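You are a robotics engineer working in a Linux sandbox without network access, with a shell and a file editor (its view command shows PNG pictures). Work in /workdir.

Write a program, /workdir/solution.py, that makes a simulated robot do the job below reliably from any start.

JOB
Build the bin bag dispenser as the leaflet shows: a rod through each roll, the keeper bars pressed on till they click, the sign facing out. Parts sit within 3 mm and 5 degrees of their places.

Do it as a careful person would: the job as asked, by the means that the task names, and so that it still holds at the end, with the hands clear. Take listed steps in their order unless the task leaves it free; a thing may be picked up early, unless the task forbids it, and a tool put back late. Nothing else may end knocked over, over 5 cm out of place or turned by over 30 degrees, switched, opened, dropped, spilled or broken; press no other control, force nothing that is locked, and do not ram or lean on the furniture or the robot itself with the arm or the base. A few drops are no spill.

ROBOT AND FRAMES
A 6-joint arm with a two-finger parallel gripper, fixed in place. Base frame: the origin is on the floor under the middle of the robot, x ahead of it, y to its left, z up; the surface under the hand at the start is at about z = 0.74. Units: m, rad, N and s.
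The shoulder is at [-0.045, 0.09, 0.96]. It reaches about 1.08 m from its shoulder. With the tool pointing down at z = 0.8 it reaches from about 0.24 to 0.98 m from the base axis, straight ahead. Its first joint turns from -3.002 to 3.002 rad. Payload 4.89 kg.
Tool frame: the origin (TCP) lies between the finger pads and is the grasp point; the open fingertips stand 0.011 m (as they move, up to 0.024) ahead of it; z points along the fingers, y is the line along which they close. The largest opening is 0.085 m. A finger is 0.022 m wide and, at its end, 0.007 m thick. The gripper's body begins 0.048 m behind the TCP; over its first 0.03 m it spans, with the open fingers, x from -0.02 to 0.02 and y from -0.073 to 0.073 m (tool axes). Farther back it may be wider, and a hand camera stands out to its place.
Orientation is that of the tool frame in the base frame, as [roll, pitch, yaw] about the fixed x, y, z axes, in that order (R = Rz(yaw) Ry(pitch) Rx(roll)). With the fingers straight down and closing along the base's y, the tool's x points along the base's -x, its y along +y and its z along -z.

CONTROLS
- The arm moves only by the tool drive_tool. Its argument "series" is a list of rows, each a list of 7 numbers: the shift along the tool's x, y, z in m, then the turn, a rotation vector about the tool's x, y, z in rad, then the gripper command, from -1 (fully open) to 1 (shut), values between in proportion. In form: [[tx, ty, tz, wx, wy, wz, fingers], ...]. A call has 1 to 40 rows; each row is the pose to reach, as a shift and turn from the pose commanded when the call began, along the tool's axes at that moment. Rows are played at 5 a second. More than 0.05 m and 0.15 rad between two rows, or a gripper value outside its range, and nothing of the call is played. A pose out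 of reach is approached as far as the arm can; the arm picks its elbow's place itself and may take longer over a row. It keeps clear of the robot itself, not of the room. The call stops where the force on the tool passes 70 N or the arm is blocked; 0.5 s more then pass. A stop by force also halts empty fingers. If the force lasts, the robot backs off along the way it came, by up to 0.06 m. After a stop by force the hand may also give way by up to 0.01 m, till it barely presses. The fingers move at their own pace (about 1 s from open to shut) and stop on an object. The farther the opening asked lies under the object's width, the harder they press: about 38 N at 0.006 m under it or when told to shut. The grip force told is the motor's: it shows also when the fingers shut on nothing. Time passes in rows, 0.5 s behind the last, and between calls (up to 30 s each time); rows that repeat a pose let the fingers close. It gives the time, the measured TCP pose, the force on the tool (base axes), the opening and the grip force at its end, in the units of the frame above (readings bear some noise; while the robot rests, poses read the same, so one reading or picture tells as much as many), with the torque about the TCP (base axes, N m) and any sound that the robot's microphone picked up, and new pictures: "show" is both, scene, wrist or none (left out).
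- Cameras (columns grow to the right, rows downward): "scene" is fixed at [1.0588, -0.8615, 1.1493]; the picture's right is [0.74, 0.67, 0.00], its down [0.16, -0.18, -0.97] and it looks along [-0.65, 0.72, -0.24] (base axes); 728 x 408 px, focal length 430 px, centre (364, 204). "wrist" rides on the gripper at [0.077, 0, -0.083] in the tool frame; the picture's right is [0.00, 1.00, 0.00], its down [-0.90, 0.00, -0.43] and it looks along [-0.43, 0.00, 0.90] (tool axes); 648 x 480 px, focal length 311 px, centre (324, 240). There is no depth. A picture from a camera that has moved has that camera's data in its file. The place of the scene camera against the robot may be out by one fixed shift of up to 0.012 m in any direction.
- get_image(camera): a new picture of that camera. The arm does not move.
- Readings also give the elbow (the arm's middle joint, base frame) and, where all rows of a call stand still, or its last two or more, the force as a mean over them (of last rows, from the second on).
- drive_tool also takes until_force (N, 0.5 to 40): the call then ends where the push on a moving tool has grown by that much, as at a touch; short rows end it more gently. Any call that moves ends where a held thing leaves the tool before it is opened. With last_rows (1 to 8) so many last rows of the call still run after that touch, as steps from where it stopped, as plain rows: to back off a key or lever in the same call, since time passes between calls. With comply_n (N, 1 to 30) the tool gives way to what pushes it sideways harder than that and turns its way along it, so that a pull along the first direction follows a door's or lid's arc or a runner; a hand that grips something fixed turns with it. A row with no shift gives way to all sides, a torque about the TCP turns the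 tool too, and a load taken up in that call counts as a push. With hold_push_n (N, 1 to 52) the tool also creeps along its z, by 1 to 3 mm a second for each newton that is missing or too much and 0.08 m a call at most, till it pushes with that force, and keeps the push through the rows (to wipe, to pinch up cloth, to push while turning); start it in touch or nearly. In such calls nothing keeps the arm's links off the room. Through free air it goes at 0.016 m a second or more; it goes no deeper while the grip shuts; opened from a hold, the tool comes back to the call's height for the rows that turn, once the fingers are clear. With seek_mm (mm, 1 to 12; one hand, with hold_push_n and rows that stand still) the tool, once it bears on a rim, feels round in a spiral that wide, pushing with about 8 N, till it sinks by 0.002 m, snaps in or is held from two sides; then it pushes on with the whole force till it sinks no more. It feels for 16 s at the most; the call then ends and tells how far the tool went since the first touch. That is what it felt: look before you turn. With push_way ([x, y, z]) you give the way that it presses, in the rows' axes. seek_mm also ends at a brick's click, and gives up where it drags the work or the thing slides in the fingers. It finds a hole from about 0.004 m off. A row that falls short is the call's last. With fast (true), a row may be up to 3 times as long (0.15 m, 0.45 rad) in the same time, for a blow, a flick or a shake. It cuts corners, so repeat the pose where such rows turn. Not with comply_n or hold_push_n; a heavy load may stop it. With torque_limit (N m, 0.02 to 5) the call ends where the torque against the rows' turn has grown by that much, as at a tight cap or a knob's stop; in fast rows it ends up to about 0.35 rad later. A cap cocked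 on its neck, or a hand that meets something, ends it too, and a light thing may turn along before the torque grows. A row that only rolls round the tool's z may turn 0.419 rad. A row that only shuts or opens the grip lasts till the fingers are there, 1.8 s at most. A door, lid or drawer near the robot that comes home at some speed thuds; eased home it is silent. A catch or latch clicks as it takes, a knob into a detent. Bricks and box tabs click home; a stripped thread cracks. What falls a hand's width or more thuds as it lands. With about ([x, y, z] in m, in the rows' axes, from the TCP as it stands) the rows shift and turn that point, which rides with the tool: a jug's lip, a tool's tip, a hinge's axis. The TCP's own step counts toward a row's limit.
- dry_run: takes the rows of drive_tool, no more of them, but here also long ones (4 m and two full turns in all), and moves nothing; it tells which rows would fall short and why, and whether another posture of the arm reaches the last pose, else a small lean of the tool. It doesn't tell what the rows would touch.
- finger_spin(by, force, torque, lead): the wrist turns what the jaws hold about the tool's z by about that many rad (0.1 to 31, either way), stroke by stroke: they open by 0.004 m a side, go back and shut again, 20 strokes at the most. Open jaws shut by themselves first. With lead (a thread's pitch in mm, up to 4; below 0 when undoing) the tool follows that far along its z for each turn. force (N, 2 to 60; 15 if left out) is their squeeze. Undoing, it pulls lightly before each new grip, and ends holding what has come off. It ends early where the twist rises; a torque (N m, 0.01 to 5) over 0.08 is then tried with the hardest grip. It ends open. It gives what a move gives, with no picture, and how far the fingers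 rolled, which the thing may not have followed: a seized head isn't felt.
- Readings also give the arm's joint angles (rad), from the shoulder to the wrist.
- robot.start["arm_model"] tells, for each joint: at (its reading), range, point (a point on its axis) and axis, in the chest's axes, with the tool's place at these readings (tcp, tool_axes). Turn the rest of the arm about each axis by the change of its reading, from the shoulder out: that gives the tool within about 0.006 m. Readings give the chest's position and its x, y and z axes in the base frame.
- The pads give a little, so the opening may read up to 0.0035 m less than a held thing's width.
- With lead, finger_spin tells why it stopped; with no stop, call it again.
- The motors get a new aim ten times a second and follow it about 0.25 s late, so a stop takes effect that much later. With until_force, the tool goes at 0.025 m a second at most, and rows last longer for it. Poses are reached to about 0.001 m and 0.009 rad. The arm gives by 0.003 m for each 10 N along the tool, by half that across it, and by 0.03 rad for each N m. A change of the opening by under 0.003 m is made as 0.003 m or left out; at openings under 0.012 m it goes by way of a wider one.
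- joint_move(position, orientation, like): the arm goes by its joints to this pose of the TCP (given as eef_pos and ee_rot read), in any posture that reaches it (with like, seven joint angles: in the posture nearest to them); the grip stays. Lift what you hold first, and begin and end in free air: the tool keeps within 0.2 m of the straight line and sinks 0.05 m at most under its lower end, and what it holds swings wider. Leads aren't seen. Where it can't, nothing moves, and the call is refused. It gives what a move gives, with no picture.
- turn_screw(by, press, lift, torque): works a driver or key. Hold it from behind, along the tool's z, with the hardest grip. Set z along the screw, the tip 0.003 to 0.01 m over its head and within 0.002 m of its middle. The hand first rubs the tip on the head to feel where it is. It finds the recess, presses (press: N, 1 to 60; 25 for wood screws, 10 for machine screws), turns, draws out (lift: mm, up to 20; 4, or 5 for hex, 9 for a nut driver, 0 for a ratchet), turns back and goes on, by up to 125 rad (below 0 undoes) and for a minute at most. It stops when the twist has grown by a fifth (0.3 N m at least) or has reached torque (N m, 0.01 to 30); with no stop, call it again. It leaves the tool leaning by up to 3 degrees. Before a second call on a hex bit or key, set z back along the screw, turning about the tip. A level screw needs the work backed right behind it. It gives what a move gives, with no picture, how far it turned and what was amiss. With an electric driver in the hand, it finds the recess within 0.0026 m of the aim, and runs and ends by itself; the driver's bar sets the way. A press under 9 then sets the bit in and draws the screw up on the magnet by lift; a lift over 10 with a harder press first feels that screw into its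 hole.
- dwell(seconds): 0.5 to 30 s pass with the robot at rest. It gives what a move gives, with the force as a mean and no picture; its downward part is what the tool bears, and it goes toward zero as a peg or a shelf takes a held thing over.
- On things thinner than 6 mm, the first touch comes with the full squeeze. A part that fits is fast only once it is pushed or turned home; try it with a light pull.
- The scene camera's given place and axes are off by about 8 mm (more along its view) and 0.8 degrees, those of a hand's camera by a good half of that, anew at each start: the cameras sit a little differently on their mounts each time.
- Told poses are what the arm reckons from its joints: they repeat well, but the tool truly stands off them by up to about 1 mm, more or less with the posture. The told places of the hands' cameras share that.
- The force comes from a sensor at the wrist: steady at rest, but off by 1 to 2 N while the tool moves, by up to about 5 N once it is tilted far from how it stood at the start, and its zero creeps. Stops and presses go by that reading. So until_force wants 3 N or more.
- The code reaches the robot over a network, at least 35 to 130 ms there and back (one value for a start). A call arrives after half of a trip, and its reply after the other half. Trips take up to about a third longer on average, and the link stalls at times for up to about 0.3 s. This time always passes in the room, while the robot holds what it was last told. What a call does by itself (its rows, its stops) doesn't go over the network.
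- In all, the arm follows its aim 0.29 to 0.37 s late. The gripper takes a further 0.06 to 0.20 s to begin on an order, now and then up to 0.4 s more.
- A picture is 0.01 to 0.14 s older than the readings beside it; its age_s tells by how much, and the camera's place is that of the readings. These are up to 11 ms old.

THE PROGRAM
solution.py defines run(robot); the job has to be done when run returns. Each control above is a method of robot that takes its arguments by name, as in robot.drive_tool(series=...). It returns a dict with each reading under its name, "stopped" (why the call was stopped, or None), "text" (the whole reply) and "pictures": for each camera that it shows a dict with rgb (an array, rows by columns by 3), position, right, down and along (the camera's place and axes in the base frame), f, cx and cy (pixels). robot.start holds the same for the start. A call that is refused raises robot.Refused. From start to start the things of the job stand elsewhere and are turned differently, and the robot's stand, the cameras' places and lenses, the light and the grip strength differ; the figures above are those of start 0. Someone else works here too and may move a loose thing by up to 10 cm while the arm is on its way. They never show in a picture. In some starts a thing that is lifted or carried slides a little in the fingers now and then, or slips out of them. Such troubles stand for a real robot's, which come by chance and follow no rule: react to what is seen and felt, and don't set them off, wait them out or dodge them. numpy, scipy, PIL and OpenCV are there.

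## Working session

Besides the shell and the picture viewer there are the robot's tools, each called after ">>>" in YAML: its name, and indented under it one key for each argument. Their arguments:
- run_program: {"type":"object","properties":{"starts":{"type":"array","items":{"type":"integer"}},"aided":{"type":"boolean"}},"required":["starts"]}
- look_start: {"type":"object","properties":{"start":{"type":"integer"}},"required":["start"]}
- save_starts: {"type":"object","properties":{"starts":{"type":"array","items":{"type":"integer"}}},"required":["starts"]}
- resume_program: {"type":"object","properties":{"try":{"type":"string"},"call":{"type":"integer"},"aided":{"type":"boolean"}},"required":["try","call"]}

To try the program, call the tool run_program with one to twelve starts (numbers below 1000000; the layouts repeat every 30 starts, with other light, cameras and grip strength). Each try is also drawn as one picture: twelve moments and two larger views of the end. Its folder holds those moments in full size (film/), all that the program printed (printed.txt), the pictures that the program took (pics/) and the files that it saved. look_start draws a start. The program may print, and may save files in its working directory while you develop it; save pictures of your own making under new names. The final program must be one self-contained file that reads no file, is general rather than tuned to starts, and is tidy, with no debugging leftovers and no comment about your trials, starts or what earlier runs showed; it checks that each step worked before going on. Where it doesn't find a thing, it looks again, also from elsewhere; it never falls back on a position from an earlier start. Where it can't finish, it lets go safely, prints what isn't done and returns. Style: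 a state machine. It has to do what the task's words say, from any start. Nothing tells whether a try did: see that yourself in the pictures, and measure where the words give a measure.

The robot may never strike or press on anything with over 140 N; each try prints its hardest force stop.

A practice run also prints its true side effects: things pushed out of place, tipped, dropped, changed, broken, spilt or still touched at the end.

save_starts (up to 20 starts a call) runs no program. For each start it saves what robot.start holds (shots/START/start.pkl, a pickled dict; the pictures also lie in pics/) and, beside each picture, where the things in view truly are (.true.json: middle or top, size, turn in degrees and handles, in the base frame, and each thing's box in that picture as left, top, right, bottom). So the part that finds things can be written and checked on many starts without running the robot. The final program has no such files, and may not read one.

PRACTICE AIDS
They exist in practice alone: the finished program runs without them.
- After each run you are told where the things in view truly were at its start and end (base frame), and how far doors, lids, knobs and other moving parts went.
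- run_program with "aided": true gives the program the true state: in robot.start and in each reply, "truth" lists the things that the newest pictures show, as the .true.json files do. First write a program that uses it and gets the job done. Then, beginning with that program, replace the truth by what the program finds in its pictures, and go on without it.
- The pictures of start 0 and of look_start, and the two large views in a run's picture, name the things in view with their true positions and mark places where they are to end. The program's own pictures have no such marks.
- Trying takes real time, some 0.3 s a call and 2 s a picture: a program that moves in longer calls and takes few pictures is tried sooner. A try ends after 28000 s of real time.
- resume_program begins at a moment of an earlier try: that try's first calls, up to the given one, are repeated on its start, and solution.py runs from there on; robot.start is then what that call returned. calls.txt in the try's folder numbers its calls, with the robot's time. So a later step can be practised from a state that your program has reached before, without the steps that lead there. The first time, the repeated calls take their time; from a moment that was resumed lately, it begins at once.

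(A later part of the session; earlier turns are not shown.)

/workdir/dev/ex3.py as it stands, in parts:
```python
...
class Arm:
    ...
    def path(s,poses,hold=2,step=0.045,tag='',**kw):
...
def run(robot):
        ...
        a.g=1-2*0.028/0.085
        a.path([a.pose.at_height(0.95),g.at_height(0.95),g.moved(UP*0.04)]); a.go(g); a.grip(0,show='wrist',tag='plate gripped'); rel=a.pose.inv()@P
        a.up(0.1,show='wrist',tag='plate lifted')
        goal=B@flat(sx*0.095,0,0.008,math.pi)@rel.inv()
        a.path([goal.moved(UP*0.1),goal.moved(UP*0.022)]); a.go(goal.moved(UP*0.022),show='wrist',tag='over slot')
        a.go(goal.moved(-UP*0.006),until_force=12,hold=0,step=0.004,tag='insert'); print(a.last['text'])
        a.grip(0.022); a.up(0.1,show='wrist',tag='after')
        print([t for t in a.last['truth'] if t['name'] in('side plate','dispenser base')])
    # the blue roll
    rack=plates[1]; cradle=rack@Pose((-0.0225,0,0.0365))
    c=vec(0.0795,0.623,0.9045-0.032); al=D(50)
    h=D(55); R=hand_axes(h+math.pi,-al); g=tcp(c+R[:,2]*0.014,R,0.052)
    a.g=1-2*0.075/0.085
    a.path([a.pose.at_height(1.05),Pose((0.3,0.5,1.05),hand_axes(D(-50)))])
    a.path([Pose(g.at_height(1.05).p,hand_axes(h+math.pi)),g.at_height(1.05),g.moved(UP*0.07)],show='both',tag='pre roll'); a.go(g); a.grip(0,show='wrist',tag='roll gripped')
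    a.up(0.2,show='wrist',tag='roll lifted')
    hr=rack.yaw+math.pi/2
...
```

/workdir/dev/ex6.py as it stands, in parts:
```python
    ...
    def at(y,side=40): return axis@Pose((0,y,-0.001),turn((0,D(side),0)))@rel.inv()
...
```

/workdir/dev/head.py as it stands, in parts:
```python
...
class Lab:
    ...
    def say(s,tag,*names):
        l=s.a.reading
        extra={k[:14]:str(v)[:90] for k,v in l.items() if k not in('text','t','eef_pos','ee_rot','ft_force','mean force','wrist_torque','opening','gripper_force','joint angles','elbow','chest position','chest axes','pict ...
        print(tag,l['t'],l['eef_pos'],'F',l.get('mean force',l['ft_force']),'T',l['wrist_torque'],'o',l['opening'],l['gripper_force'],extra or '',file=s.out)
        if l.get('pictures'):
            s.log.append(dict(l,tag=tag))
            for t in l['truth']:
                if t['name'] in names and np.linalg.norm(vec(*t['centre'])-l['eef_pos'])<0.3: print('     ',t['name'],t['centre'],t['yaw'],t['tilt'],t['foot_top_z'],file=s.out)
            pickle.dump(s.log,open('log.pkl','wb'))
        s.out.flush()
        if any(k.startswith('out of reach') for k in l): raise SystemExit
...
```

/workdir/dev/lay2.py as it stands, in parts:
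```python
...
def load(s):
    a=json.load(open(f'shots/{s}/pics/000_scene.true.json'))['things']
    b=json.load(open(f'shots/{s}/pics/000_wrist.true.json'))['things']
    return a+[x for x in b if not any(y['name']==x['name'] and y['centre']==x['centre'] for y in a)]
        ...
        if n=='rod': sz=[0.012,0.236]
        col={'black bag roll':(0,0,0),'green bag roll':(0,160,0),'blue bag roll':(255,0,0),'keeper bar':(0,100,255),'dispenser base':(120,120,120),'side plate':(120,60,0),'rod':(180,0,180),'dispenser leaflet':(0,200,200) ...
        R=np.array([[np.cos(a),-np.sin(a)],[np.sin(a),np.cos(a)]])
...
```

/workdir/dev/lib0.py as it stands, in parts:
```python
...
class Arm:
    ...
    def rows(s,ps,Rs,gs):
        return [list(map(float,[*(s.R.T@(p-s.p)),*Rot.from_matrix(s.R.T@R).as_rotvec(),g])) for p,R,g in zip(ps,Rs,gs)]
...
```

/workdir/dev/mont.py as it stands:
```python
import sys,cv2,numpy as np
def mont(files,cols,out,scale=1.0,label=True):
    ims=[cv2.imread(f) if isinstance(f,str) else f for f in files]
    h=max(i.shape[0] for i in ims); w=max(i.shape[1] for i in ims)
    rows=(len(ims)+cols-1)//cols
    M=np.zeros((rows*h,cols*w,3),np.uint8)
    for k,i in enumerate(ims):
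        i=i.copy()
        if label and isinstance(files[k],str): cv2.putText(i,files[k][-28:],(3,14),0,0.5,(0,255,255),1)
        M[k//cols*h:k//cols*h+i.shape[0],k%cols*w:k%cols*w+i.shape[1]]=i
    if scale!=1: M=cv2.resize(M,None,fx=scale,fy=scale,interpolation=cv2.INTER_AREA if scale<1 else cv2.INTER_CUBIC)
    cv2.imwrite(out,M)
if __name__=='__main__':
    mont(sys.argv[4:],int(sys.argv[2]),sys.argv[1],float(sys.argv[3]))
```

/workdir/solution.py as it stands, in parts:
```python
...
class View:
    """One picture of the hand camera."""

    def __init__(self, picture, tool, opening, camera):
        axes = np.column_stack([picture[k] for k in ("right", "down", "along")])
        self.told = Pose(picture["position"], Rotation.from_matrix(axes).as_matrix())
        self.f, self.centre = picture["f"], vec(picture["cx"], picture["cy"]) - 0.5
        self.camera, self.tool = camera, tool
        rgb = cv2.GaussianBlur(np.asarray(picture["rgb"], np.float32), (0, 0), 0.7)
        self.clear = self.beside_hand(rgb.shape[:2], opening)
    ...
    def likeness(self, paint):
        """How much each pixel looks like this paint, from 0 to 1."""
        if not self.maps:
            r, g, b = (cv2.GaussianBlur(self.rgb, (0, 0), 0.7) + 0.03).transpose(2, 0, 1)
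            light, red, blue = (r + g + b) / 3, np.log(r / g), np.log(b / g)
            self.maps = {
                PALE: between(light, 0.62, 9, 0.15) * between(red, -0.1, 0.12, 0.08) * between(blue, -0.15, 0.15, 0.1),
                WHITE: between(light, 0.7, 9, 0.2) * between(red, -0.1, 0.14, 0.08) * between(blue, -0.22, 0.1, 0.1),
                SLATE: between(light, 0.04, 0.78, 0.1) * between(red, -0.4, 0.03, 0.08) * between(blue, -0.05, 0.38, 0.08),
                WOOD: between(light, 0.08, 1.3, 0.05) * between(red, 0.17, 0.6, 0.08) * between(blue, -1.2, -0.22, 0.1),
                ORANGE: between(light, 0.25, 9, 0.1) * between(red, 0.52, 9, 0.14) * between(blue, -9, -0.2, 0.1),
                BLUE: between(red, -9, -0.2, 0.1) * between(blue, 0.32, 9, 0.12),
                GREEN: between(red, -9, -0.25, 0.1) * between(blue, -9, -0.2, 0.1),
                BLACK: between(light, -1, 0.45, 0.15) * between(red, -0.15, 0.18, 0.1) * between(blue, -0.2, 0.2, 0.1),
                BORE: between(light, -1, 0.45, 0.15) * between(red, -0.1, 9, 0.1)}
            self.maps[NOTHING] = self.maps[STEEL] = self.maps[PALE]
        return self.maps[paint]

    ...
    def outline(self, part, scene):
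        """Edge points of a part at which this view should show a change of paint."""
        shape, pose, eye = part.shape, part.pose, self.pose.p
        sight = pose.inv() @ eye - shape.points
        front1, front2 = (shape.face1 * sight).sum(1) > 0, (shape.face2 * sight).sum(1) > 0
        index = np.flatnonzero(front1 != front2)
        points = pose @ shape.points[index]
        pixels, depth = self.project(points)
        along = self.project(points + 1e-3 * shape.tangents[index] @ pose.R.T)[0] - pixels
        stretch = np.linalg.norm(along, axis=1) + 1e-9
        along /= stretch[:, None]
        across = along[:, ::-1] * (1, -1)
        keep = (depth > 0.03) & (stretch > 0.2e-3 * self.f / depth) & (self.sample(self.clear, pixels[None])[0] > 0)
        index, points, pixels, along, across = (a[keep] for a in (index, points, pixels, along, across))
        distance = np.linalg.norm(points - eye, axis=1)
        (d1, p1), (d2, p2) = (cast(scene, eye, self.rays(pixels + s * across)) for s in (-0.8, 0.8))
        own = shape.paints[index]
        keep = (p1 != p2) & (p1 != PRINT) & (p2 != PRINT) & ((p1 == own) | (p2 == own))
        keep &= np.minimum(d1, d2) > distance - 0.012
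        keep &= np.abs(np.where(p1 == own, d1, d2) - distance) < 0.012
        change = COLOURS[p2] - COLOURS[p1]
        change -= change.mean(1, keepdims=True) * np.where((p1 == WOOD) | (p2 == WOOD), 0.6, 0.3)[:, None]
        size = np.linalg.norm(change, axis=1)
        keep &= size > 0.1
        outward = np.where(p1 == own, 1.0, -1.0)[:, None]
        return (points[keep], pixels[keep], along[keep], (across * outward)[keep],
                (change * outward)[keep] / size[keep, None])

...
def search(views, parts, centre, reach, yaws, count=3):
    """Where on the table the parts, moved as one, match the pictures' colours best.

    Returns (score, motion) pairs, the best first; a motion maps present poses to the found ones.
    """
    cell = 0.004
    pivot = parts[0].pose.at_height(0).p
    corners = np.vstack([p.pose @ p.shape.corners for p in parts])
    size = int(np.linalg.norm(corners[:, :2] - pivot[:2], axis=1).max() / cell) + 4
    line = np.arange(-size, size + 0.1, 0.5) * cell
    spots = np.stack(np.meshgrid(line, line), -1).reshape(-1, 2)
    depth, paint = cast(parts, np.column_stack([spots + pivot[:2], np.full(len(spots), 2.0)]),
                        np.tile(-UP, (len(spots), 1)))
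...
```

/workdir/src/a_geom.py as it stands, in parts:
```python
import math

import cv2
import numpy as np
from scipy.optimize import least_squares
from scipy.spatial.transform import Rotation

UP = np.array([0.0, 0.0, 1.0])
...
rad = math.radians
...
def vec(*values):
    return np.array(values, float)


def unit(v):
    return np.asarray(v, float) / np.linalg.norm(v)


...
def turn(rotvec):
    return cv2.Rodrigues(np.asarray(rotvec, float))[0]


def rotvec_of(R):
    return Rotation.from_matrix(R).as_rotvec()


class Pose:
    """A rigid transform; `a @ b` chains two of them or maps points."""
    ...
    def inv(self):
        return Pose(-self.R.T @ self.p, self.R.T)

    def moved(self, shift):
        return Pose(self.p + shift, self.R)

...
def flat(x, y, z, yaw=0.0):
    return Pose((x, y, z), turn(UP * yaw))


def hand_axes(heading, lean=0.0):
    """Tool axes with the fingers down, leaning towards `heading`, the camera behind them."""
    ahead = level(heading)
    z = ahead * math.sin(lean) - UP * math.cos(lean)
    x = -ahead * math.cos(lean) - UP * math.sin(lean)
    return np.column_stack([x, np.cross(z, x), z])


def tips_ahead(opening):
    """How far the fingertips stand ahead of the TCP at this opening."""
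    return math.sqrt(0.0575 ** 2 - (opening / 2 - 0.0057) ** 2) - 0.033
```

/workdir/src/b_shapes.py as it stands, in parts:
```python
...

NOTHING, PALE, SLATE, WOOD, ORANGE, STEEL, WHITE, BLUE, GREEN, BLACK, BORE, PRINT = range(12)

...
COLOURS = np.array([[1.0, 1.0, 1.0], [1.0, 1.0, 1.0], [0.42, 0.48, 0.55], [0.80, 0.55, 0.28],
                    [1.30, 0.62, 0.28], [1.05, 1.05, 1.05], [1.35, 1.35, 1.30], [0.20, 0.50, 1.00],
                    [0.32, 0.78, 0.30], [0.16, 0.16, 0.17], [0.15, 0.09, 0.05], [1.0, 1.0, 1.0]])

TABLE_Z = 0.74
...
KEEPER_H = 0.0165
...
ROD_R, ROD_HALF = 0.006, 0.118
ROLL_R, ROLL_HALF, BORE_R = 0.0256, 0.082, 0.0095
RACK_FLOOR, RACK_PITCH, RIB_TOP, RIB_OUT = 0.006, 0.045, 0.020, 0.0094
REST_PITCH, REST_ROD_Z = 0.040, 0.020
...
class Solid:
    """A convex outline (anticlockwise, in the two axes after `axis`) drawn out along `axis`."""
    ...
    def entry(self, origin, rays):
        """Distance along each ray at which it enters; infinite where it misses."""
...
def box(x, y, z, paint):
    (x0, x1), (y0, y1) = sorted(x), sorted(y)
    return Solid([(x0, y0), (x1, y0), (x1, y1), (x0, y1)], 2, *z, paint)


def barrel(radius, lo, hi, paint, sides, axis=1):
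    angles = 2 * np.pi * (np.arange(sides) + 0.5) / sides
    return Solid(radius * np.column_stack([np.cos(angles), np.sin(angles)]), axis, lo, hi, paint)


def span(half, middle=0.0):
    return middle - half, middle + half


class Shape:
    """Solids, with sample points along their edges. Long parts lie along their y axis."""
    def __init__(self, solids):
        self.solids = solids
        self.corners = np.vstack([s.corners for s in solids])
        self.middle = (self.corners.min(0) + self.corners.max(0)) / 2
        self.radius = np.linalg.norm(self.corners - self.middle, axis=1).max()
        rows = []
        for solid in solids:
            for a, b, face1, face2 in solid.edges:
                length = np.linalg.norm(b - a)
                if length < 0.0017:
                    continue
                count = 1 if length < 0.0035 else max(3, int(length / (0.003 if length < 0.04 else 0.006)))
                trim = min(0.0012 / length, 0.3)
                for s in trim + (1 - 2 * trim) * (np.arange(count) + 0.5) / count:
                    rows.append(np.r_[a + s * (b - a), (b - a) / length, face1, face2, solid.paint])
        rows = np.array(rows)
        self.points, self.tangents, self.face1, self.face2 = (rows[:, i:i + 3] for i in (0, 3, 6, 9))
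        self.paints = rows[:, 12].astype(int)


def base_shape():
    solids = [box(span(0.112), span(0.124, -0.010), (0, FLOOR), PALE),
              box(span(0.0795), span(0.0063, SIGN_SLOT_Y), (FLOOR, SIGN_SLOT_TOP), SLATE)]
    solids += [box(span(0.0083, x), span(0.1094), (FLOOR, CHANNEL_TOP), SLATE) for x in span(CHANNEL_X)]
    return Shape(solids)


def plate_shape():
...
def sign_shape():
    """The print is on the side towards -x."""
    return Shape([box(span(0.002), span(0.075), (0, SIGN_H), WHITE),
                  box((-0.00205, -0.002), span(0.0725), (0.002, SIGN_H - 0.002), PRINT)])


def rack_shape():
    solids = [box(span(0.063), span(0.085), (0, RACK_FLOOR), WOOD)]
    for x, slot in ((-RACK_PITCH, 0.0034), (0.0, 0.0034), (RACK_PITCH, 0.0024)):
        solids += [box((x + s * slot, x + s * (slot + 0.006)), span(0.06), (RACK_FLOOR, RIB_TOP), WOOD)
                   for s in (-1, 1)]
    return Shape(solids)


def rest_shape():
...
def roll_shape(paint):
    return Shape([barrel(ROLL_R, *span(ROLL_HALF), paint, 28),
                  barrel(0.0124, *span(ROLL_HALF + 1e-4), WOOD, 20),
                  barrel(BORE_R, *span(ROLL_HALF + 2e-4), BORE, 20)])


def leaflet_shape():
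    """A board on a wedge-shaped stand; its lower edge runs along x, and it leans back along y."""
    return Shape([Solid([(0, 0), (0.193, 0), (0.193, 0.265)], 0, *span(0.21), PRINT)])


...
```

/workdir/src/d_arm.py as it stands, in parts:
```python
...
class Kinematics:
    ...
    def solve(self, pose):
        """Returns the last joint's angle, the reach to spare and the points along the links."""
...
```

```bash
cd /workdir; python - <<'E'
p='src/a_geom.py'; s=open(p).read()
s=s.replace("import math\n","import math\nfrom collections import Counter, namedtuple\nfrom enum import Enum\nfrom functools import lru_cache\nfrom itertools import product\n").replace("from scipy.optimize import least_squares\n","")
s=s.replace('''def hand_axes(''','''def upright(pose, up=UP):
    """The pose turned about its y axis till its z axis is as near to `up` as can be."""
    y = pose.R[:, 1]
    x = unit(np.cross(y, up))
    return Pose(pose.p, np.column_stack([x, y, np.cross(x, y)]))


def hand_axes(''')
open(p,'w').write(s)

p='src/b_shapes.py'; s=open(p).read()
s=s.replace('''NOTHING, PALE, SLATE, WOOD, ORANGE, STEEL, WHITE, BLUE, GREEN, BLACK, BORE, PRINT = range(12)''','''NOTHING, PALE, SLATE, WOOD, ORANGE, STEEL, WHITE, BLUE, GREEN, BLACK, BORE, BOARD, PRINT = range(13)''')
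s=s.replace('''[0.15, 0.09, 0.05], [1.0, 1.0, 1.0]])''','''[0.15, 0.09, 0.05], [1.45, 1.45, 1.42],
                    [1.0, 1.0, 1.0]])''')
s=s.replace('''        self.middle = (self.corners.min(0) + self.corners.max(0)) / 2
''','''        self.lo, self.hi = self.corners.min(0), self.corners.max(0)
        self.middle = (self.lo + self.hi) / 2
''')
s=s.replace('''        self.paints = rows[:, 12].astype(int)
''','''        self.paints = rows[:, 12].astype(int)
        self.skin = np.vstack([self.corners, self.points])

    def gap(self, points, limit):
        """How near the points come to this shape, as far as that is under `limit`."""
        points = points[((points > self.lo - limit) & (points < self.hi + limit)).all(1)]
        return min(limit, *(s.gap(points).min() for s in self.solids)) if len(points) else limit
''')
old=s[s.index("def leaflet_shape"):]
new='''def rod_shape():
    return Shape([barrel(ROD_R, *span(ROD_HALF - 0.0035), STEEL, 16), barrel(0.0042, *span(ROD_HALF), STEEL, 12)])


def keeper_shape():
    return Shape([box(span(0.008), span(0.1095), (0, KEEPER_H), ORANGE)])


def leaflet_shape():
    """A board on a stand; its lower edge runs along x, and it leans back along y."""
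    return Shape([Solid([(0, 0), (0.003, 0), (0.193, 0.263), (0.19, 0.265)], 0, *span(0.21), BOARD),
                  Solid([(0.01, 0), (0.19, 0), (0.19, 0.25)], 0, *span(0.15), PRINT)])


@lru_cache(None)
def hand_shape(millimetres):
    """Fingers, links, body and camera in the tool frame, at an opening of so many millimetres."""
    tip, inner = tips_ahead(millimetres / 1000), millimetres / 2000
    finger = [(inner, tip), (inner, tip - 0.057), (inner + 0.031, tip - 0.057), (inner + 0.031, tip - 0.047),
              (inner + 0.008, tip)]
    links = [(0.008, -0.095), (0.07, -0.095), (max(0.058, inner + 0.031), -0.065), (inner + 0.031, tip - 0.047),
             (inner + 0.004, tip - 0.04), (0.007, -0.075)]
    solids = []
    for outline, half in ((finger, 0.0115), (links, 0.02)):
        solids.append(Solid(outline, 0, *span(half), PRINT))
        solids.append(Solid([(-y, z) for y, z in reversed(outline)], 0, *span(half), PRINT))
    solids.append(box(span(0.02), span(0.03), (-0.078, -0.05), PRINT))
    solids.append(barrel(0.042, -0.24, -0.078, PRINT, 12, axis=2))
    solids.append(box((0.04, 0.102), span(0.022), (-0.122, -0.082), PRINT))
    return Shape(solids)


class Part:
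    """A thing whose pose is kept relative to the thing that carries it."""

    def __init__(self, name, shape, carrier=None, local=Pose(), width=0.0):
        self.name, self.shape, self.width = name, shape, width
        self.carrier, self.local = carrier, local
        self.lost = False

    @property
    def pose(self):
        return self.local if self.carrier is None else self.carrier.pose @ self.local

    @pose.setter
    def pose(self, pose):
        self.local = pose if self.carrier is None else self.carrier.pose.inv() @ pose

    @property
    def centre(self):
        return self.pose @ self.shape.middle

    @property
    def known(self):
        return not self.lost and (self.carrier is None or self.carrier.known)

    def put_on(self, carrier, pose=None):
        self.carrier, self.pose = carrier, pose or self.pose

    def goes_with(self, other):
        return self is other or (self.carrier is not None and self.carrier.goes_with(other))

    def gap(self, other, limit):
        """How near two parts come, as far as that is under `limit`."""
        there = other.pose.inv() @ self.pose
        if np.linalg.norm(there @ self.shape.middle - other.shape.middle) > self.shape.radius + other.shape.radius + limit:
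            return limit
        return min(other.shape.gap(there @ self.shape.skin, limit), self.shape.gap(there.inv() @ other.shape.skin, limit))


def cast(parts, origin, rays):
    """Distance to, and paint of, what each ray meets first."""
    depth, paint = np.full(len(rays), np.inf), np.full(len(rays), NOTHING)
    origin = np.broadcast_to(origin, rays.shape)
    for part in parts:
        pose = part.pose
        start, way = pose.inv() @ origin, rays @ pose.R
        near = np.flatnonzero(np.linalg.norm(np.cross(part.shape.middle - start, way), axis=1) < part.shape.radius)
        for solid in part.shape.solids if len(near) else ():
            t = solid.entry(start[near], way[near])
            first = t < depth[near]
            depth[near[first]], paint[near[first]] = t[first], solid.paint
    return depth, paint
'''
s=s.replace(old,new)
open(p,'w').write(s)
E
cat > src/c_vision.py <<'E'


# ---------------------------------------------------------------- seeing

def between(value, lo, hi, soft):
    return np.clip((value - lo) / soft + 0.5, 0, 1) * np.clip((hi - value) / soft + 0.5, 0, 1)


def told_pose(picture):
    axes = np.column_stack([picture[k] for k in ("right", "down", "along")])
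    return Pose(picture["position"], Rotation.from_matrix(axes).as_matrix())


class Camera:
    """The hand camera: its lens, how it really sits against its told place, and the table's grey in it."""

    def __init__(self, picture, tool):
        self.mount, self.error = tool.inv() @ told_pose(picture), Pose()
        self.f, self.centre = picture["f"], vec(picture["cx"], picture["cy"]) - 0.5
        self.size = np.shape(picture["rgb"])[:2]
        self.grey = None
        self.mask_margin = 20

    def project(self, local):
        depth = np.maximum(local[..., 2], 1e-3)
        return local[..., :2] / depth[..., None] * self.f + self.centre, depth

    def beside_hand(self, opening):
        """The pixels that the hand leaves free."""
        hand = np.zeros(self.size, np.uint8)
        for solid in hand_shape(round(opening * 1000)).solids[:5]:
            pixels, _ = self.project((self.mount @ self.error).inv() @ solid.corners)
            cv2.fillConvexPoly(hand, cv2.convexHull(np.clip(pixels, -4000, 4000).round().astype(np.int32)), 1)
        clear = 1 - cv2.dilate(hand, np.ones((2 * self.mask_margin + 1,) * 2, np.uint8))
        clear[:4] = clear[-4:] = clear[:, :4] = clear[:, -4:] = 0
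        return clear

    def learn_grey(self, pictures):
        """Takes the commonest tint among the lighter pixels for that of the table."""
        pixels = np.vstack([cv2.blur(np.asarray(p["rgb"], np.float32), (3, 3))[:self.size[0] // 2:4, ::4].reshape(-1, 3)
                            for p in pictures]) + 1
        light = pixels.mean(1)
        pixels = pixels[light > 0.6 * np.percentile(light, 85)]
        tint = np.log(pixels[:, [0, 2]] / pixels[:, 1:2])
        counts, a, b = np.histogram2d(*tint.T, bins=60, range=[(-0.3, 0.3), (-0.4, 0.2)])
        i, j = np.unravel_index(cv2.GaussianBlur(counts, (0, 0), 1.5).argmax(), counts.shape)
        off = np.linalg.norm(tint - (a[i] + 0.005, b[j] + 0.005), axis=1)
        self.grey = np.median(pixels[off < 0.04], axis=0).astype(np.float32)


class View:
    """One picture of the hand camera."""

    def __init__(self, picture, opening, camera):
        self.told, self.camera, self.opening = told_pose(picture), camera, opening
        self.rgb = cv2.GaussianBlur(np.asarray(picture["rgb"], np.float32), (0, 0), 0.7) / camera.grey
        self.clear = camera.beside_hand(opening)
        self.maps = {}

    @property
    def pose(self):
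        return self.told @ self.camera.error

    def project(self, points):
        return self.camera.project(self.pose.inv() @ points)

    def rays(self, pixels):
        local = np.column_stack([(pixels - self.camera.centre) / self.camera.f, np.ones(len(pixels))])
        return (local / np.linalg.norm(local, axis=1, keepdims=True)) @ self.pose.R.T

    def likeness(self, paint):
        """How much each pixel looks like this paint, from 0 to 1."""
        if not self.maps:
            r, g, b = (cv2.GaussianBlur(self.rgb, (0, 0), 0.7) + 0.03).transpose(2, 0, 1)
            light, red, blue = (r + g + b) / 3, np.log(r / g), np.log(b / g)
            grey = between(red, -0.12, 0.14, 0.08) * between(blue, -0.22, 0.15, 0.1)
            self.maps = {
                PALE: grey * between(light, 0.6, 9, 0.15),
                WHITE: grey * between(light, 0.7, 9, 0.2),
                BOARD: grey * between(light, 1.2, 9, 0.15),
                STEEL: grey,
                SLATE: between(light, 0.04, 0.78, 0.1) * between(red, -0.4, 0.03, 0.08) * between(blue, -0.05, 0.38, 0.08),
                WOOD: between(light, 0.08, 1.3, 0.05) * between(red, 0.17, 0.6, 0.08) * between(blue, -1.2, -0.22, 0.1),
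                ORANGE: between(light, 0.25, 9, 0.1) * between(red, 0.52, 9, 0.14) * between(blue, -9, -0.2, 0.1),
                BLUE: between(red, -9, -0.2, 0.1) * between(blue, 0.32, 9, 0.12),
                GREEN: between(red, -9, -0.25, 0.1) * between(blue, -9, -0.2, 0.1),
                BLACK: between(light, -1, 0.5, 0.15) * between(red, -0.15, 0.18, 0.1) * between(blue, -0.2, 0.2, 0.1),
                BORE: between(light, -1, 0.45, 0.15) * between(red, -0.1, 9, 0.1)}
        return self.maps[paint]

    @staticmethod
    def sample(image, pixels):
        """Values of an image at pixels given as rows of points."""
        pixels = pixels.astype(np.float32)
        return cv2.remap(image, pixels[..., 0], pixels[..., 1], cv2.INTER_LINEAR)

    def shows(self, pixels):
        return self.sample(self.clear, pixels[None])[0] > 0 if len(pixels) else np.zeros(0, bool)

    def outline(self, part, scene):
        """Edge points of a part at which this view should show a change of paint."""
        shape, pose, eye = part.shape, part.pose, self.pose.p
        sight = pose.inv() @ eye - shape.points
        front1, front2 = (shape.face1 * sight).sum(1) > 0, (shape.face2 * sight).sum(1) > 0
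        index = np.flatnonzero(front1 != front2)
        points = pose @ shape.points[index]
        pixels, depth = self.project(points)
        along = self.project(points + 1e-3 * shape.tangents[index] @ pose.R.T)[0] - pixels
        stretch = np.linalg.norm(along, axis=1) + 1e-9
        along /= stretch[:, None]
        keep = (depth > 0.03) & (stretch > 0.1e-3 * self.camera.f / depth) & self.shows(pixels)
        index, points, pixels, along = (a[keep] for a in (index, points, pixels, along))
        across = along[:, ::-1] * (1, -1)
        distance = np.linalg.norm(points - eye, axis=1)
        (d1, p1), (d2, p2) = (cast(scene, eye, self.rays(pixels + s * across)) for s in (-0.8, 0.8))
        own = shape.paints[index]
        keep = (p1 != p2) & (p1 != PRINT) & (p2 != PRINT) & ((p1 == own) | (p2 == own))
        keep &= np.minimum(d1, d2) > distance - 0.03
        keep &= np.abs(np.where(p1 == own, d1, d2) - distance) < 0.03
        keep &= np.where(p1 == own, d2, d1) > distance - 0.003
        change = COLOURS[p2] - COLOURS[p1]
        mirror = (np.minimum(p1, p2) <= PALE) & (np.maximum(p1, p2) == STEEL)
        change -= change.mean(1, keepdims=True) * np.where((p1 == WOOD) | (p2 == WOOD), 0.6, 0.3)[:, None]
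        change[mirror] = 1.0
        size = np.linalg.norm(change, axis=1)
        keep &= size > 0.1
        outward = np.where(p1 == own, 1.0, -1.0)[:, None]
        return (points[keep], pixels[keep], along[keep], (across * outward)[keep],
                (change * outward)[keep] / size[keep, None], mirror[keep])

    def edges(self, part, scene, reach):
        """Outline points, their outward normals in the picture, how far out each edge is seen, and how surely.

        Bare steel may be lighter or darker than what is behind it, so its edges count either way.
        """
        points, pixels, along, across, change, mirror = self.outline(part, scene)
        if not len(points):
            return points, across, np.zeros(0), np.zeros(0)
        steps = np.arange(-reach - 1.0, reach + 1.01, 0.5)
        line = pixels[:, None] + steps[None, :, None] * across[:, None]
        profile = sum(self.sample(self.rgb, line + s * along[:, None]) for s in (-1, 0, 1)) / 3
        slope = ((profile[:, 2:] - profile[:, :-2]) * change[:, None]).sum(2)
        slope[mirror] = np.abs(slope[mirror])
        a, b, c, steps = slope[:, :-2], slope[:, 1:-1], slope[:, 2:], steps[2:-2]
        merit = np.where((b >= a) & (b > c), b, 0) * (1 - 0.5 * (steps / reach) ** 2)
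        pick = np.arange(len(points)), merit.argmax(1)
        shift = steps[pick[1]] + 0.25 * ((a - c) / np.minimum(a - 2 * b + c, -1e-6))[pick].clip(-1, 1)
        return points, across, shift, np.clip((merit[pick] - 0.02) / 0.04, 0, 1) * np.where(mirror, 0.5, 1)

    def colours(self, part, scene):
        """For pixels in which the part should show, how much they look like its paints."""
        corners, _ = self.project(part.pose @ part.shape.corners)
        lo, hi = np.clip([corners.min(0), corners.max(0)], 0, self.camera.size[::-1])
        pixels = np.mgrid[lo[0]:hi[0]:3.0, lo[1]:hi[1]:3.0].reshape(2, -1).T
        pixels = pixels[self.shows(pixels)]
        depth, paint = cast([part], self.pose.p, self.rays(pixels))
        keep = (paint != NOTHING) & (paint != PRINT)
        pixels, depth, paint = pixels[keep], depth[keep], paint[keep]
        keep = cast([p for p in scene if p is not part], self.pose.p, self.rays(pixels))[0] > depth
        return [self.likeness(k)[int(v), int(u)] for (u, v), k in zip(pixels[keep], paint[keep])]


class Freedom:
    """The motions open to a part, and how far each is expected to go.

    `spread` has six entries: shifts along, then turns about, the axes of `frame`.
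    """

    def __init__(self, part, spread, frame=None):
        self.part, self.spread = part, np.array(spread, float)
        self.offset = part.pose.inv() @ (frame or part.pose)
        self.free = np.flatnonzero(self.spread)
        self.moved = np.zeros(6)

    def rates(self, points, pull):
        frame = self.part.pose @ self.offset
        return np.hstack([pull @ frame.R, np.cross(points - frame.p, pull) @ frame.R])[:, self.free]

    def step(self, values):
        change = np.zeros(6)
        change[self.free] = values
        self.moved += change
        self.part.local = self.part.local @ self.offset @ Pose(change[:3], turn(change[3:])) @ self.offset.inv()


WIDE, NARROW = (9, 7, 5, 4, 3, 2.5), (5, 4, 3, 2.5)


def fit(views, scene, freedoms, reaches=NARROW, calibrate=False):
    """Moves parts (and, to calibrate, the camera on its mount) till their outlines lie on seen edges."""
    camera = views[0].camera
    ends = np.cumsum([0] + [len(f.free) for f in freedoms])
    swell = [0.3]
    spread = np.concatenate([f.spread[f.free] for f in freedoms] + [swell] + [[0.005] * 3 + [0.008] * 3] * calibrate)
    for reach in reaches:
        blocks = []
        for view, part in product(views, scene):
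            acting = [k for k, freedom in enumerate(freedoms) if part.goes_with(freedom.part)]
            if not acting:
                continue
            points, across, shift, trust = view.edges(part, scene, reach)
            local = view.pose.inv() @ points
            slant = -(across * local[:, :2]).sum(1) / local[:, 2]
            pull = np.column_stack([across, slant]) * camera.f / local[:, 2:]
            rates = np.zeros((len(points), len(spread)))
            for k in acting:
                rates[:, ends[k]:ends[k + 1]] = freedoms[k].rates(points, pull @ view.pose.R.T)
            rates[:, ends[-1]] = 1
            if calibrate:
                rates[:, -6:] = np.column_stack([-pull, -np.cross(local, pull)])
            blocks.append((rates, shift, trust))
        rates, shift, trust = (np.concatenate(b) for b in zip(*blocks))
        gone, change = np.zeros(len(spread)), np.zeros(len(spread))
        gone[:ends[-1]] = np.concatenate([f.moved[f.free] for f in freedoms])
        for scale in (reach, reach / 2, reach / 4, reach / 6, reach / 6):
            weight = trust / (1 + ((shift - rates @ change) / scale) ** 2)
            normal = (rates.T * weight) @ rates + np.diag(spread ** -2)
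            change = np.linalg.solve(normal, rates.T @ (weight * shift) - gone / spread ** 2)
        for k, freedom in enumerate(freedoms):
            freedom.step(change[ends[k]:ends[k + 1]])
        if calibrate:
            camera.error = camera.error @ Pose(change[-6:-3], turn(change[-3:]))


Evidence = namedtuple("Evidence", "sides ends colour")


def evidence(views, scene, part, slack=1.3):
    """The shares of a part's side edges, end edges and surface that the views bear out."""
    hits, endwise, colours = [], [], []
    for view in views:
        points, across, shift, trust = view.edges(part, scene, slack + 1.7)
        hits.append((trust > 0.2) & (np.abs(shift) < slack))
        way = view.project(points + 1e-3 * part.pose.R[:, 1])[0] - view.project(points)[0]
        endwise.append(np.abs((way * across).sum(1)) > 0.6 * np.linalg.norm(way, axis=1))
        colours += view.colours(part, scene)
    hits, endwise = np.concatenate(hits), np.concatenate(endwise)
    return Evidence(hits[~endwise].sum() / max((~endwise).sum(), 8), hits[endwise].sum() / max(endwise.sum(), 3),
                    sum(colours) / max(len(colours), 10))


def search(views, parts, centre, reach, yaws, count):
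    """Where on the table the parts, moved as one, match the pictures' colours best.

    Returns motions that map present poses to found ones, the best first.
    """
    cell = 0.004
    frame = flat(*parts[0].centre[:2], 0, parts[0].pose.yaw)
    corners = frame.inv() @ np.vstack([p.pose @ p.shape.corners for p in parts])
    size = int(np.linalg.norm(corners[:, :2], axis=1).max() / cell) + 4
    line = np.arange(-size, size + 0.1, 0.5) * cell
    spots = np.stack(np.meshgrid(line, line, [2.0]), -1).reshape(-1, 3)
    depth, paint = cast(parts, frame @ spots, np.tile(-UP, (len(spots), 1)))
    covered = (paint != NOTHING).reshape(len(line), -1).astype(np.uint8)
    rim = cv2.dilate(covered, np.ones((13, 13), np.uint8)) > cv2.dilate(covered, np.ones((5, 5), np.uint8))
    spots[:, 2] = np.where(paint == NOTHING, corners[:, 2].min(), 2.0 - depth)
    use = ((paint != NOTHING) | rim.ravel()) & (paint != STEEL) & (paint != PRINT)
    spots, paint = spots[use], paint[use]
    zone = (spots[:, 1] > corners[:, 1].max() - 0.015) * 1 - (spots[:, 1] < corners[:, 1].min() + 0.015)
    telling = set(paint) - {NOTHING, PALE, WHITE, BORE}

    line = np.arange(-size - int(reach / cell), size + int(reach / cell) + 1) * cell
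    ground = np.stack(np.meshgrid(line + centre[0], line + centre[1]), -1)
    tier, layers = np.round(spots[:, 2] / 0.01), []
    for kind, height in sorted(set(zip(paint, tier))):
        members = (paint == kind) & (tier == height)
        if members.sum() < 0.03 * (paint == kind).sum():
            continue
        plane = np.dstack([ground, np.full(ground.shape[:2], spots[members, 2].mean())])
        total, seen = 0.0, 0.2
        for view in views:
            alike = view.likeness(kind) if kind != NOTHING else 1 - np.max([view.likeness(k) for k in telling], axis=0)
            pixels, _ = view.project(plane)
            clear = view.sample(view.clear, pixels)
            total, seen = total + view.sample(alike, pixels) * clear, seen + clear
        layers += [((kind, z), spots[members & (zone == z), :2], (total / seen).astype(np.float32))
                   for z in (-1, 0, 1) if (members & (zone == z)).sum() > 8]

    best, best_yaw = 0.0, 0.0
    for yaw in yaws:
        sums, counts = {}, Counter()
        for key, members, image in layers:
            cells = np.round(members @ turn(UP * yaw)[:2, :2].T / cell).astype(int).clip(-size, size) + size
            stamp = np.zeros((2 * size + 1, 2 * size + 1), np.float32)
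            np.add.at(stamp, (cells[:, 1], cells[:, 0]), 1)
            sums[key] = sums.get(key, 0) + cv2.matchTemplate(image, stamp, cv2.TM_CCORR)
            counts[key] += len(members)
        score = np.mean([np.log(np.maximum(sums[k] / counts[k], 0) + 0.03) for k in sums], axis=0) + 10
        best_yaw, best = np.where(score > best, yaw, best_yaw), np.maximum(score, best)

    found = []
    for _ in range(count):
        i, j = np.unravel_index(best.argmax(), best.shape)
        found.append(flat(*ground[i + size, j + size], 0, best_yaw[i, j]) @ frame.inv())
        best[max(i - 6, 0):i + 7, max(j - 6, 0):j + 7] = 0
    return found
E
cat > src/e_bench.py <<'E'


# ---------------------------------------------------------------- the things on the table

ON_TABLE = (0.01, 0.01, 0, 0, 0, 0.1)
IN_SLOT = (0.0003, 0.006, 0, 0, 0.03, 0.003)
LYING = (0.002, 0.008, 0, 0, 0, 0.02)
IN_HAND = (0.004, 0.0004, 0.004, 0.004, 0.04, 0.004)
LOOSE = (0.002, 0.005, 0.004, 0.03, 0.03, 0.02)

STANDING = Pose((0, 0, ROLL_HALF), turn((-math.pi / 2, 0, 0)))


class Bench:
    """What is known of the things on the table."""

    def __init__(self):
        self.table = Part("table", None, local=flat(0, 0, TABLE_Z))
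        self.hand = Part("hand", None)
        self.base = Part("base", base_shape(), self.table)
        self.rack = Part("plate rack", rack_shape(), self.table)
        self.rest = Part("rod rest", rest_shape(), self.table)
        self.leaflet = Part("leaflet", leaflet_shape(), self.table)
        self.plates = [Part("side plate", plate_shape(), self.rack, flat(x, 0, RACK_FLOOR), 0.006)
                       for x in (-RACK_PITCH, 0)]
        self.sign = Part("sign", sign_shape(), self.rack, flat(RACK_PITCH, 0, RACK_FLOOR), 0.004)
        self.rods = [Part("rod", rod_shape(), self.rest, flat(x, 0, REST_ROD_Z), 2 * ROD_R)
                     for x in (-REST_PITCH, 0, REST_PITCH)]
        self.rolls = [Part(f"{name} roll", roll_shape(paint), self.table, STANDING, 2 * ROLL_R)
                      for name, paint in (("blue", BLUE), ("green", GREEN), ("black", BLACK))]
        self.keepers = [Part("keeper bar", keeper_shape(), self.table, width=0.016) for _ in range(2)]
        self.parts = [self.base, self.rack, self.rest, self.leaflet, *self.rolls, *self.keepers,
                      *self.plates, self.sign, *self.rods]
        for part in self.parts:
            part.lost = part.carrier is self.table

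    @property
    def scene(self):
        return [part for part in self.parts if part.known]

    def group(self, part):
        """The part and all that it carries."""
        return [part] + [p for p in self.parts if p is not part and p.goes_with(part) and not p.lost]

    def root(self, part):
        """The thing on the table, or in the hand, that carries the part."""
        return part if part.carrier in (self.table, self.hand) else self.root(part.carrier)

    def freedom(self, part):
        if part.carrier is self.hand:
            return Freedom(part, IN_HAND, self.hand.pose)
        if part.carrier is self.table:
            return Freedom(part, ON_TABLE, Pose(part.centre))
        if part in self.rolls + self.rods:
            return Freedom(part, LYING, upright(part.pose))
        return Freedom(part, IN_SLOT)

    def refine(self, views, part, reaches=NARROW):
        """Fits the part together with what carries it and what that carries."""
        fit(views, self.scene, [self.freedom(p) for p in self.group(self.root(part))], reaches)

    def find(self, views, part, centre, reach, slack=1.3):
        """Searches the views for a thing on the table; tells whether they show it."""
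        group, start = self.group(part), part.pose
        others = [p for p in self.scene if p not in group]
        round_about = abs(start.R[2, 1]) > 0.9
        yaws = [0.0] if round_about else np.radians(np.arange(0, 360, 4))
        best = None, 0.0
        for motion in search(views, group, centre, reach, yaws, 12):
            part.pose = motion @ start
            if any(part.gap(other, 0.0) < -0.006 for other in others):
                continue
            fit(views, others + group, [self.freedom(part)], WIDE)
            merit = np.prod(evidence(views, others + group, part, slack)) ** (1 / 3)
            if merit > best[1]:
                best = part.pose, merit
        part.pose = best[0] or start
        return best[1]
E
cat > dev/lib.py <<'E'
import sys,pickle,time,os
sys.path.insert(0,'dev')
for f in sorted(os.listdir('src')):
    if f.endswith('.py'): exec(compile(open(f'src/{f}').read(),f'src/{f}','exec'))
from lay2 import load
from mont import mont
STARTS=(1,2,5,8,9,13,15,17,19,23,27,28)
def pose_of(l): return Pose(l['eef_pos'],Rotation.from_euler('xyz',l['ee_rot']).as_matrix())
def view_of(l,cam): return View(l['pictures']['wrist'],l['opening'],cam)
def camera_of(log):
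    cam=Camera(log[0]['pictures']['wrist'],pose_of(log[0])); cam.learn_grey([l['pictures']['wrist'] for l in log]); return cam
def u8(v): return np.clip(v.rgb[:,:,::-1]*150,0,255).astype(np.uint8)
def truth_of(s,log):
    T=[]
    for l in log+[{'truth':load(s)}]:
        for t in l['truth']:
            if not any(u['name']==t['name'] and np.linalg.norm(vec(*u['centre'])-t['centre'])<0.01 for u in T): T.append(t)
    return T
NAMES={'base':'dispenser base','leaflet':'dispenser leaflet','sign':'colour sign','blue roll':'blue bag roll','green roll':'green bag roll','black roll':'black bag roll'}
def err(part,T):
    ts=[t for t in T if t['name']==NAMES.get(part.name,part.name)]
    if not ts: return None
    return min((part.centre-t['centre'] for t in ts),key=np.linalg.norm)*1000
def draw(v,scene,parts=None,scale=1):
    im=u8(v); im[v.clear==0]=im[v.clear==0]//2+np.uint8([40,0,0]); im=cv2.resize(im,None,fx=scale,fy=scale,interpolation=cv2.INTER_CUBIC)
    for p in parts or scene:
        pts,across,shift,trust=v.edges(p,scene,3)
        if not len(pts): continue
        for q,sh,t in zip(v.project(pts)[0],shift,trust):
            cv2.circle(im,tuple(int(round((c+0.5)*scale-0.5)) for c in q),1,(0,255,0) if t>0.2 and abs(sh)<1.3 else (0,0,255),-1)
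    return im
E
cat > dev/t1.py <<'E'
exec(open('dev/lib.py').read())
for s in map(int,sys.argv[1:]):
    log=pickle.load(open(f'runs/006_start{s}/log.pkl','rb')); cam=camera_of(log[:3]); T=truth_of(s,log)
    views=[view_of(l,cam) for l in log]; b=Bench(); row=[]; t0=time.time()
    for p in b.parts:
        if p.lost:
            m=b.find(views[:3],p,(0.45,0.45),0.6,2.5); p.lost=m<0.4; e=err(p,T)
            row.append('%s %.2f/%s'%(p.name[:5],m,'?' if e is None else '%d'%np.linalg.norm(e)))
    print(s,'%.0fs'%(time.time()-t0),' | '.join(row)); t0=time.time()
    roots=[p for p in b.scene if p.carrier is b.table]
    fit(views,b.scene,[Freedom(b.table,(0,0,0.004,0,0,0))]+[b.freedom(p) for p in b.scene],(12,9,7,5,4,3,2.5),True)
    print('   %.0fs'%(time.time()-t0),(cam.error.p*1000).round(1),(rotvec_of(cam.error.R)*1000).round(1),b.table.pose.p[2].round(4),' '.join('%s %s'%(p.name[:4],'?' if err(p,T) is None else '%.1f'%np.linalg.norm(err(p,T)[:2])) for p in b.scene))
    print('   ',' '.join('%s %d/%d/%d'%(p.name[:4],*(np.array(evidence(views,b.scene,p))*100)) for p in b.scene))
    mont([draw(v,b.scene) for v in views],3,'v/b.png')
E
python dev/t1.py 1 2 5 13
```

```text
1 22s base 0.80/4 | plate 0.92/4 | rod r 0.82/3 | leafl 0.53/9 | blue  0.83/5 | green 0.95/6 | black 0.87/7 | keepe 0.94/5 | keepe 0.94/4
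   2s [-2.   5.3 -5.7] [-2.1  4.1  1.6] 0.7419 base 0.8 plat 1.0 rod  1.0 leaf 7.7 blue 0.5 gree 1.2 blac 0.6 keep 0.5 keep 0.8 side 0.7 side 1.0 sign 0.3 rod 0.9 rod 1.1 rod 1.3
    base 84/86/97 plat 93/88/89 rod  71/35/84 leaf 59/22/74 blue 84/89/85 gree 95/97/96 blac 99/100/84 keep 98/100/84 keep 94/100/73 side 80/64/95 side 88/74/90 sign 100/63/76 rod 64/62/96 rod 65/58/98 rod 73/61/97
2 25s base 0.72/7 | plate 0.90/7 | rod r 0.75/8 | leafl 0.31/66 | blue  0.88/9 | green 0.86/9 | black 0.94/8 | keepe 0.94/6 | keepe 0.93/6
   3s [ 4.4  0.5 -4.6] [5.3 4.1 1.5] 0.7392 base 0.9 plat 1.0 rod  1.3 blue 0.3 gree 1.5 blac 0.9 keep 1.4 keep 0.9 side 1.4 side 1.1 sign 1.5 rod 1.4 rod 2.1 rod 2.5
    base 83/79/97 plat 97/90/85 rod  63/51/74 blue 90/84/79 gree 97/86/89 blac 94/100/86 keep 93/97/85 keep 100/100/80 side 77/75/93 side 71/86/88 sign 100/65/82 rod 70/62/97 rod 65/62/97 rod 66/45/98
5 29s base 0.86/5 | plate 0.84/5 | rod r 0.74/5 | leafl 0.44/22 | blue  0.92/6 | green 0.97/3 | black 0.89/5 | keepe 0.93/2 | keepe 0.89/3
   3s [-8.4  3.3  4.3] [2.3 8.1 4.6] 0.7394 base 1.4 plat 1.2 rod  1.5 leaf 23.9 blue 1.6 gree 0.7 blac 1.1 keep 1.5 keep 1.5 side 1.4 side 1.3 sign 1.5 rod 1.1 rod 1.7 rod 1.7
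    base 65/85/96 plat 98/91/87 rod  71/45/60 leaf 36/29/75 blue 87/94/80 gree 91/100/91 blac 97/84/71 keep 96/100/66 keep 96/100/73 side 76/63/93 side 86/88/93 sign 100/56/88 rod 59/63/97 rod 55/73/98 rod 68/88/98
13 34s base 0.84/9 | plate 0.79/6 | rod r 0.79/5 | leafl 0.51/80 | blue  0.81/4 | green 0.82/1 | black 0.74/4 | keepe 0.92/7 | keepe 0.93/7
   3s [-3.3  2.2 -6.8] [ 4.3 -4.6  6.5] 0.7401 base 0.2 plat 0.5 rod  0.8 leaf 83.7 blue 0.3 gree 0.9 blac 0.9 keep 1.0 keep 1.0 side 0.2 side 0.4 sign 0.6 rod 0.8 rod 0.7 rod 0.8
    base 90/85/98 plat 99/91/86 rod  64/37/76 leaf 12/29/73 blue 98/98/85 gree 79/83/91 blac 89/95/84 keep 100/100/85 keep 100/100/71 side 77/75/95 side 85/90/96 sign 100/69/82 rod 72/75/98 rod 70/69/98 rod 80/76/98
```

View /workdir/v/b.png

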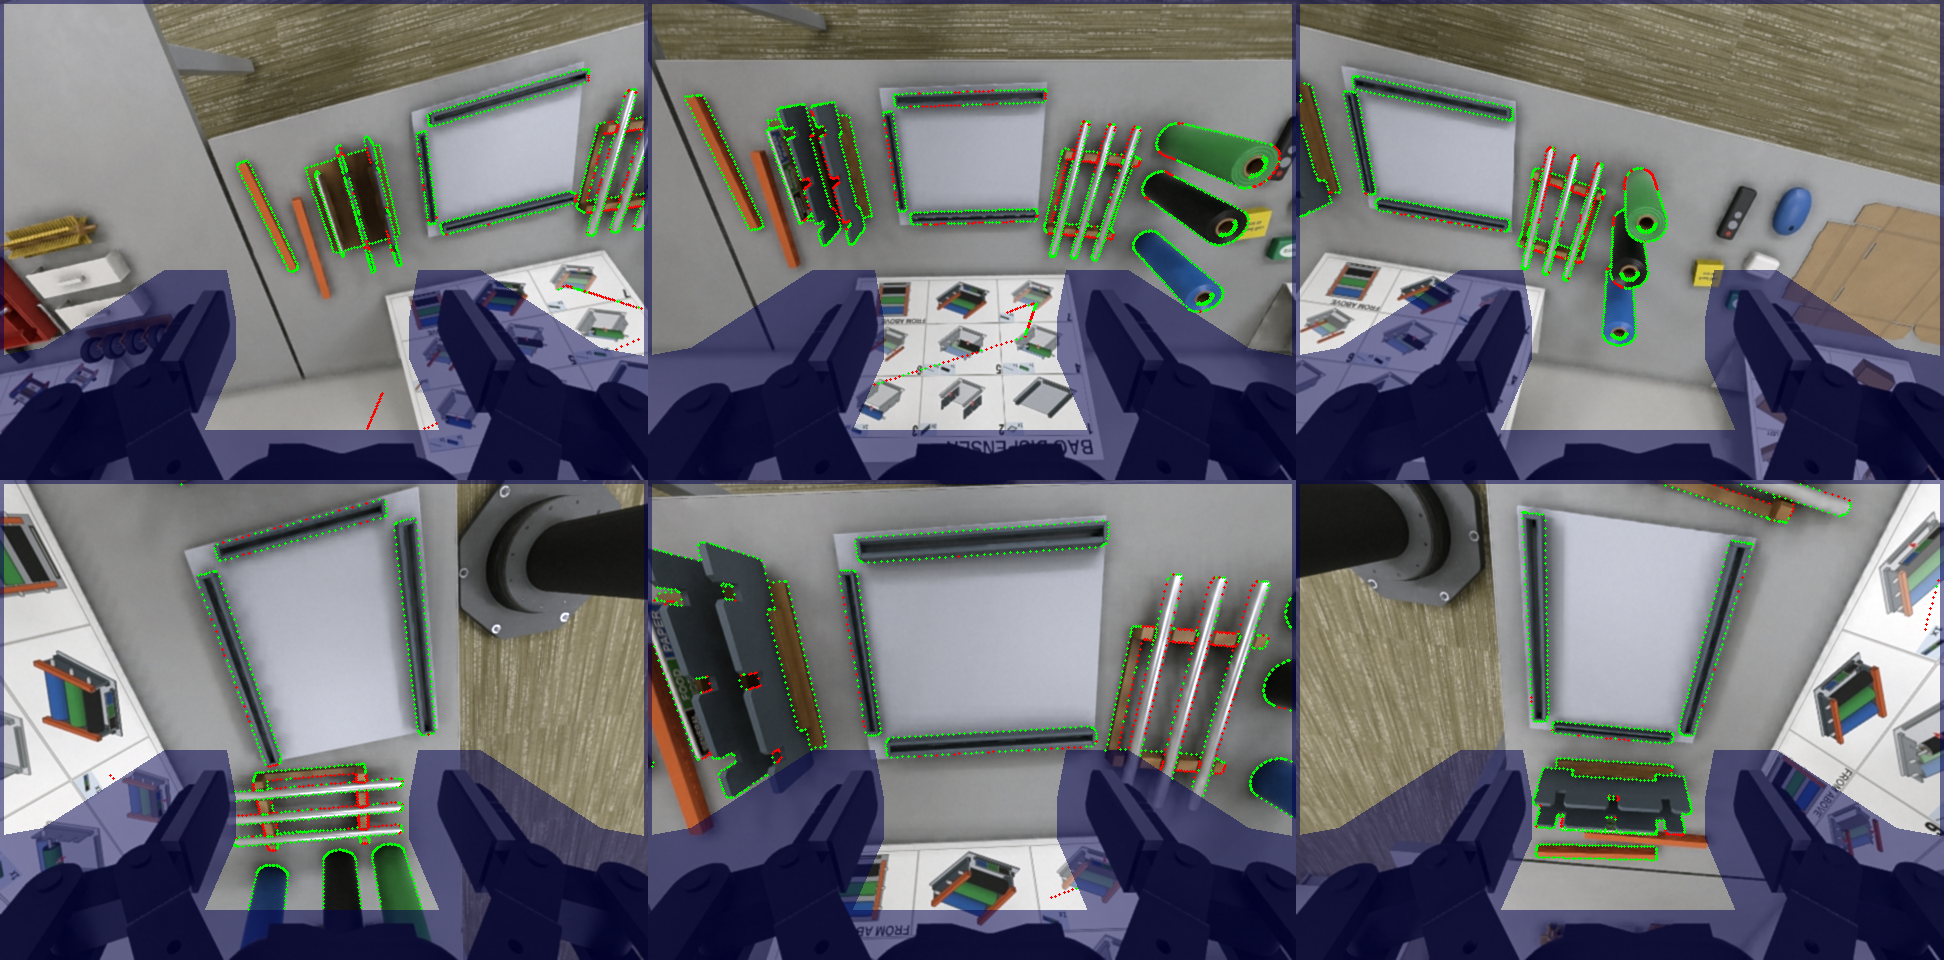

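```bash
cd /workdir; python - <<'E'
exec(open('dev/lib.py').read())
ims=[]
for s in STARTS:
    log=pickle.load(open(f'runs/006_start{s}/log.pkl','rb')); cam=camera_of(log[:3]); T=truth_of(s,log)
    t=[t for t in T if 'leaflet' in t['name']][0]; bt=[t for t in T if 'base' in t['name']][0]
    P=flat(*t['centre'][:2],0.74,rad(t['yaw']))@Pose((0,-0.0965,0))
    out=[]
    for l in log[:3]:
        v=view_of(l,cam)
        for pts in (np.array([(x,0.19*h,0.265*h) for x in np.linspace(-.2,.2,30) for h in np.linspace(.05,.95,30)]),np.array([(x,-0.02,0) for x in np.linspace(-.2,.2,30)])):
            px=v.project(P@pts)[0]; px=px[v.shows(px)]
            out.append('%.2f'%np.median(v.sample(v.rgb,px[None])[0].mean(1)) if len(px)>5 else '  - ')
    print(s,t['centre'],t['size'],t['yaw'],' '.join(out),cam.grey.round())
    v=view_of(log[1],cam); im=np.clip(v.rgb[:,:,::-1]*120,0,255).astype(np.uint8).copy()
    cv2.polylines(im,[v.project(P@np.array([(-.21,0,0),(.21,0,0),(.21,.19,.265),(-.21,.19,.265)]))[0].astype(np.int32)],True,(0,0,255))
    ims.append(im)
mont(ims,4,'v/b.png',0.65)
E
```

```text
1 [0.734, 0.732, 0.873] [0.42, 0.193, 0.265] -46.0 1.19 0.70 1.51 0.87 1.33 0.77 [106. 105.  91.]
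2 [0.628, 0.749, 0.873] [0.42, 0.193, 0.265] -49.0 1.42 1.00 1.35 0.96 1.38 0.99 [110. 104.  90.]
5 [0.744, 0.627, 0.873] [0.42, 0.193, 0.265] -50.0 1.34 0.97 1.39 0.94 1.13 0.82 [122. 117.  99.]
8 [0.663, 0.488, 0.873] [0.42, 0.193, 0.265] -37.0 1.39 0.91 1.33 0.88 1.33 0.91 [93. 93. 77.]
9 [0.712, 0.684, 0.873] [0.42, 0.193, 0.265] -45.0 1.34 0.94 1.40 0.90 1.12 0.82 [130. 122. 107.]
13 [0.699, 0.672, 0.873] [0.42, 0.193, 0.265] -44.0 1.43 0.95 1.37 0.90 1.34 0.94 [116. 121. 108.]
15 [0.747, 0.648, 0.873] [0.42, 0.193, 0.265] -45.0 1.30 0.93 1.45 1.18 1.26 1.15 [123. 119. 104.]
17 [0.644, 0.727, 0.873] [0.42, 0.193, 0.265] -43.0 1.26 0.99 1.37 0.98 1.41 1.01 [117. 111.  96.]
19 [0.747, 0.648, 0.873] [0.42, 0.193, 0.265] -45.0 1.32 0.70 1.39 0.75 1.34 0.64 [106. 105.  91.]
23 [0.757, 0.622, 0.873] [0.42, 0.193, 0.265] -47.0 1.32 0.88 1.35 0.81 1.28 0.78 [112. 107.  92.]
27 [0.625, 0.569, 0.873] [0.42, 0.193, 0.265] -45.0 1.28 0.86 1.24 0.83 1.17 0.77 [131. 125. 109.]
28 [0.762, 0.636, 0.873] [0.42, 0.193, 0.265] -44.0 1.16 0.85 1.30 0.86 1.15 0.85 [129. 114.  94.]
```

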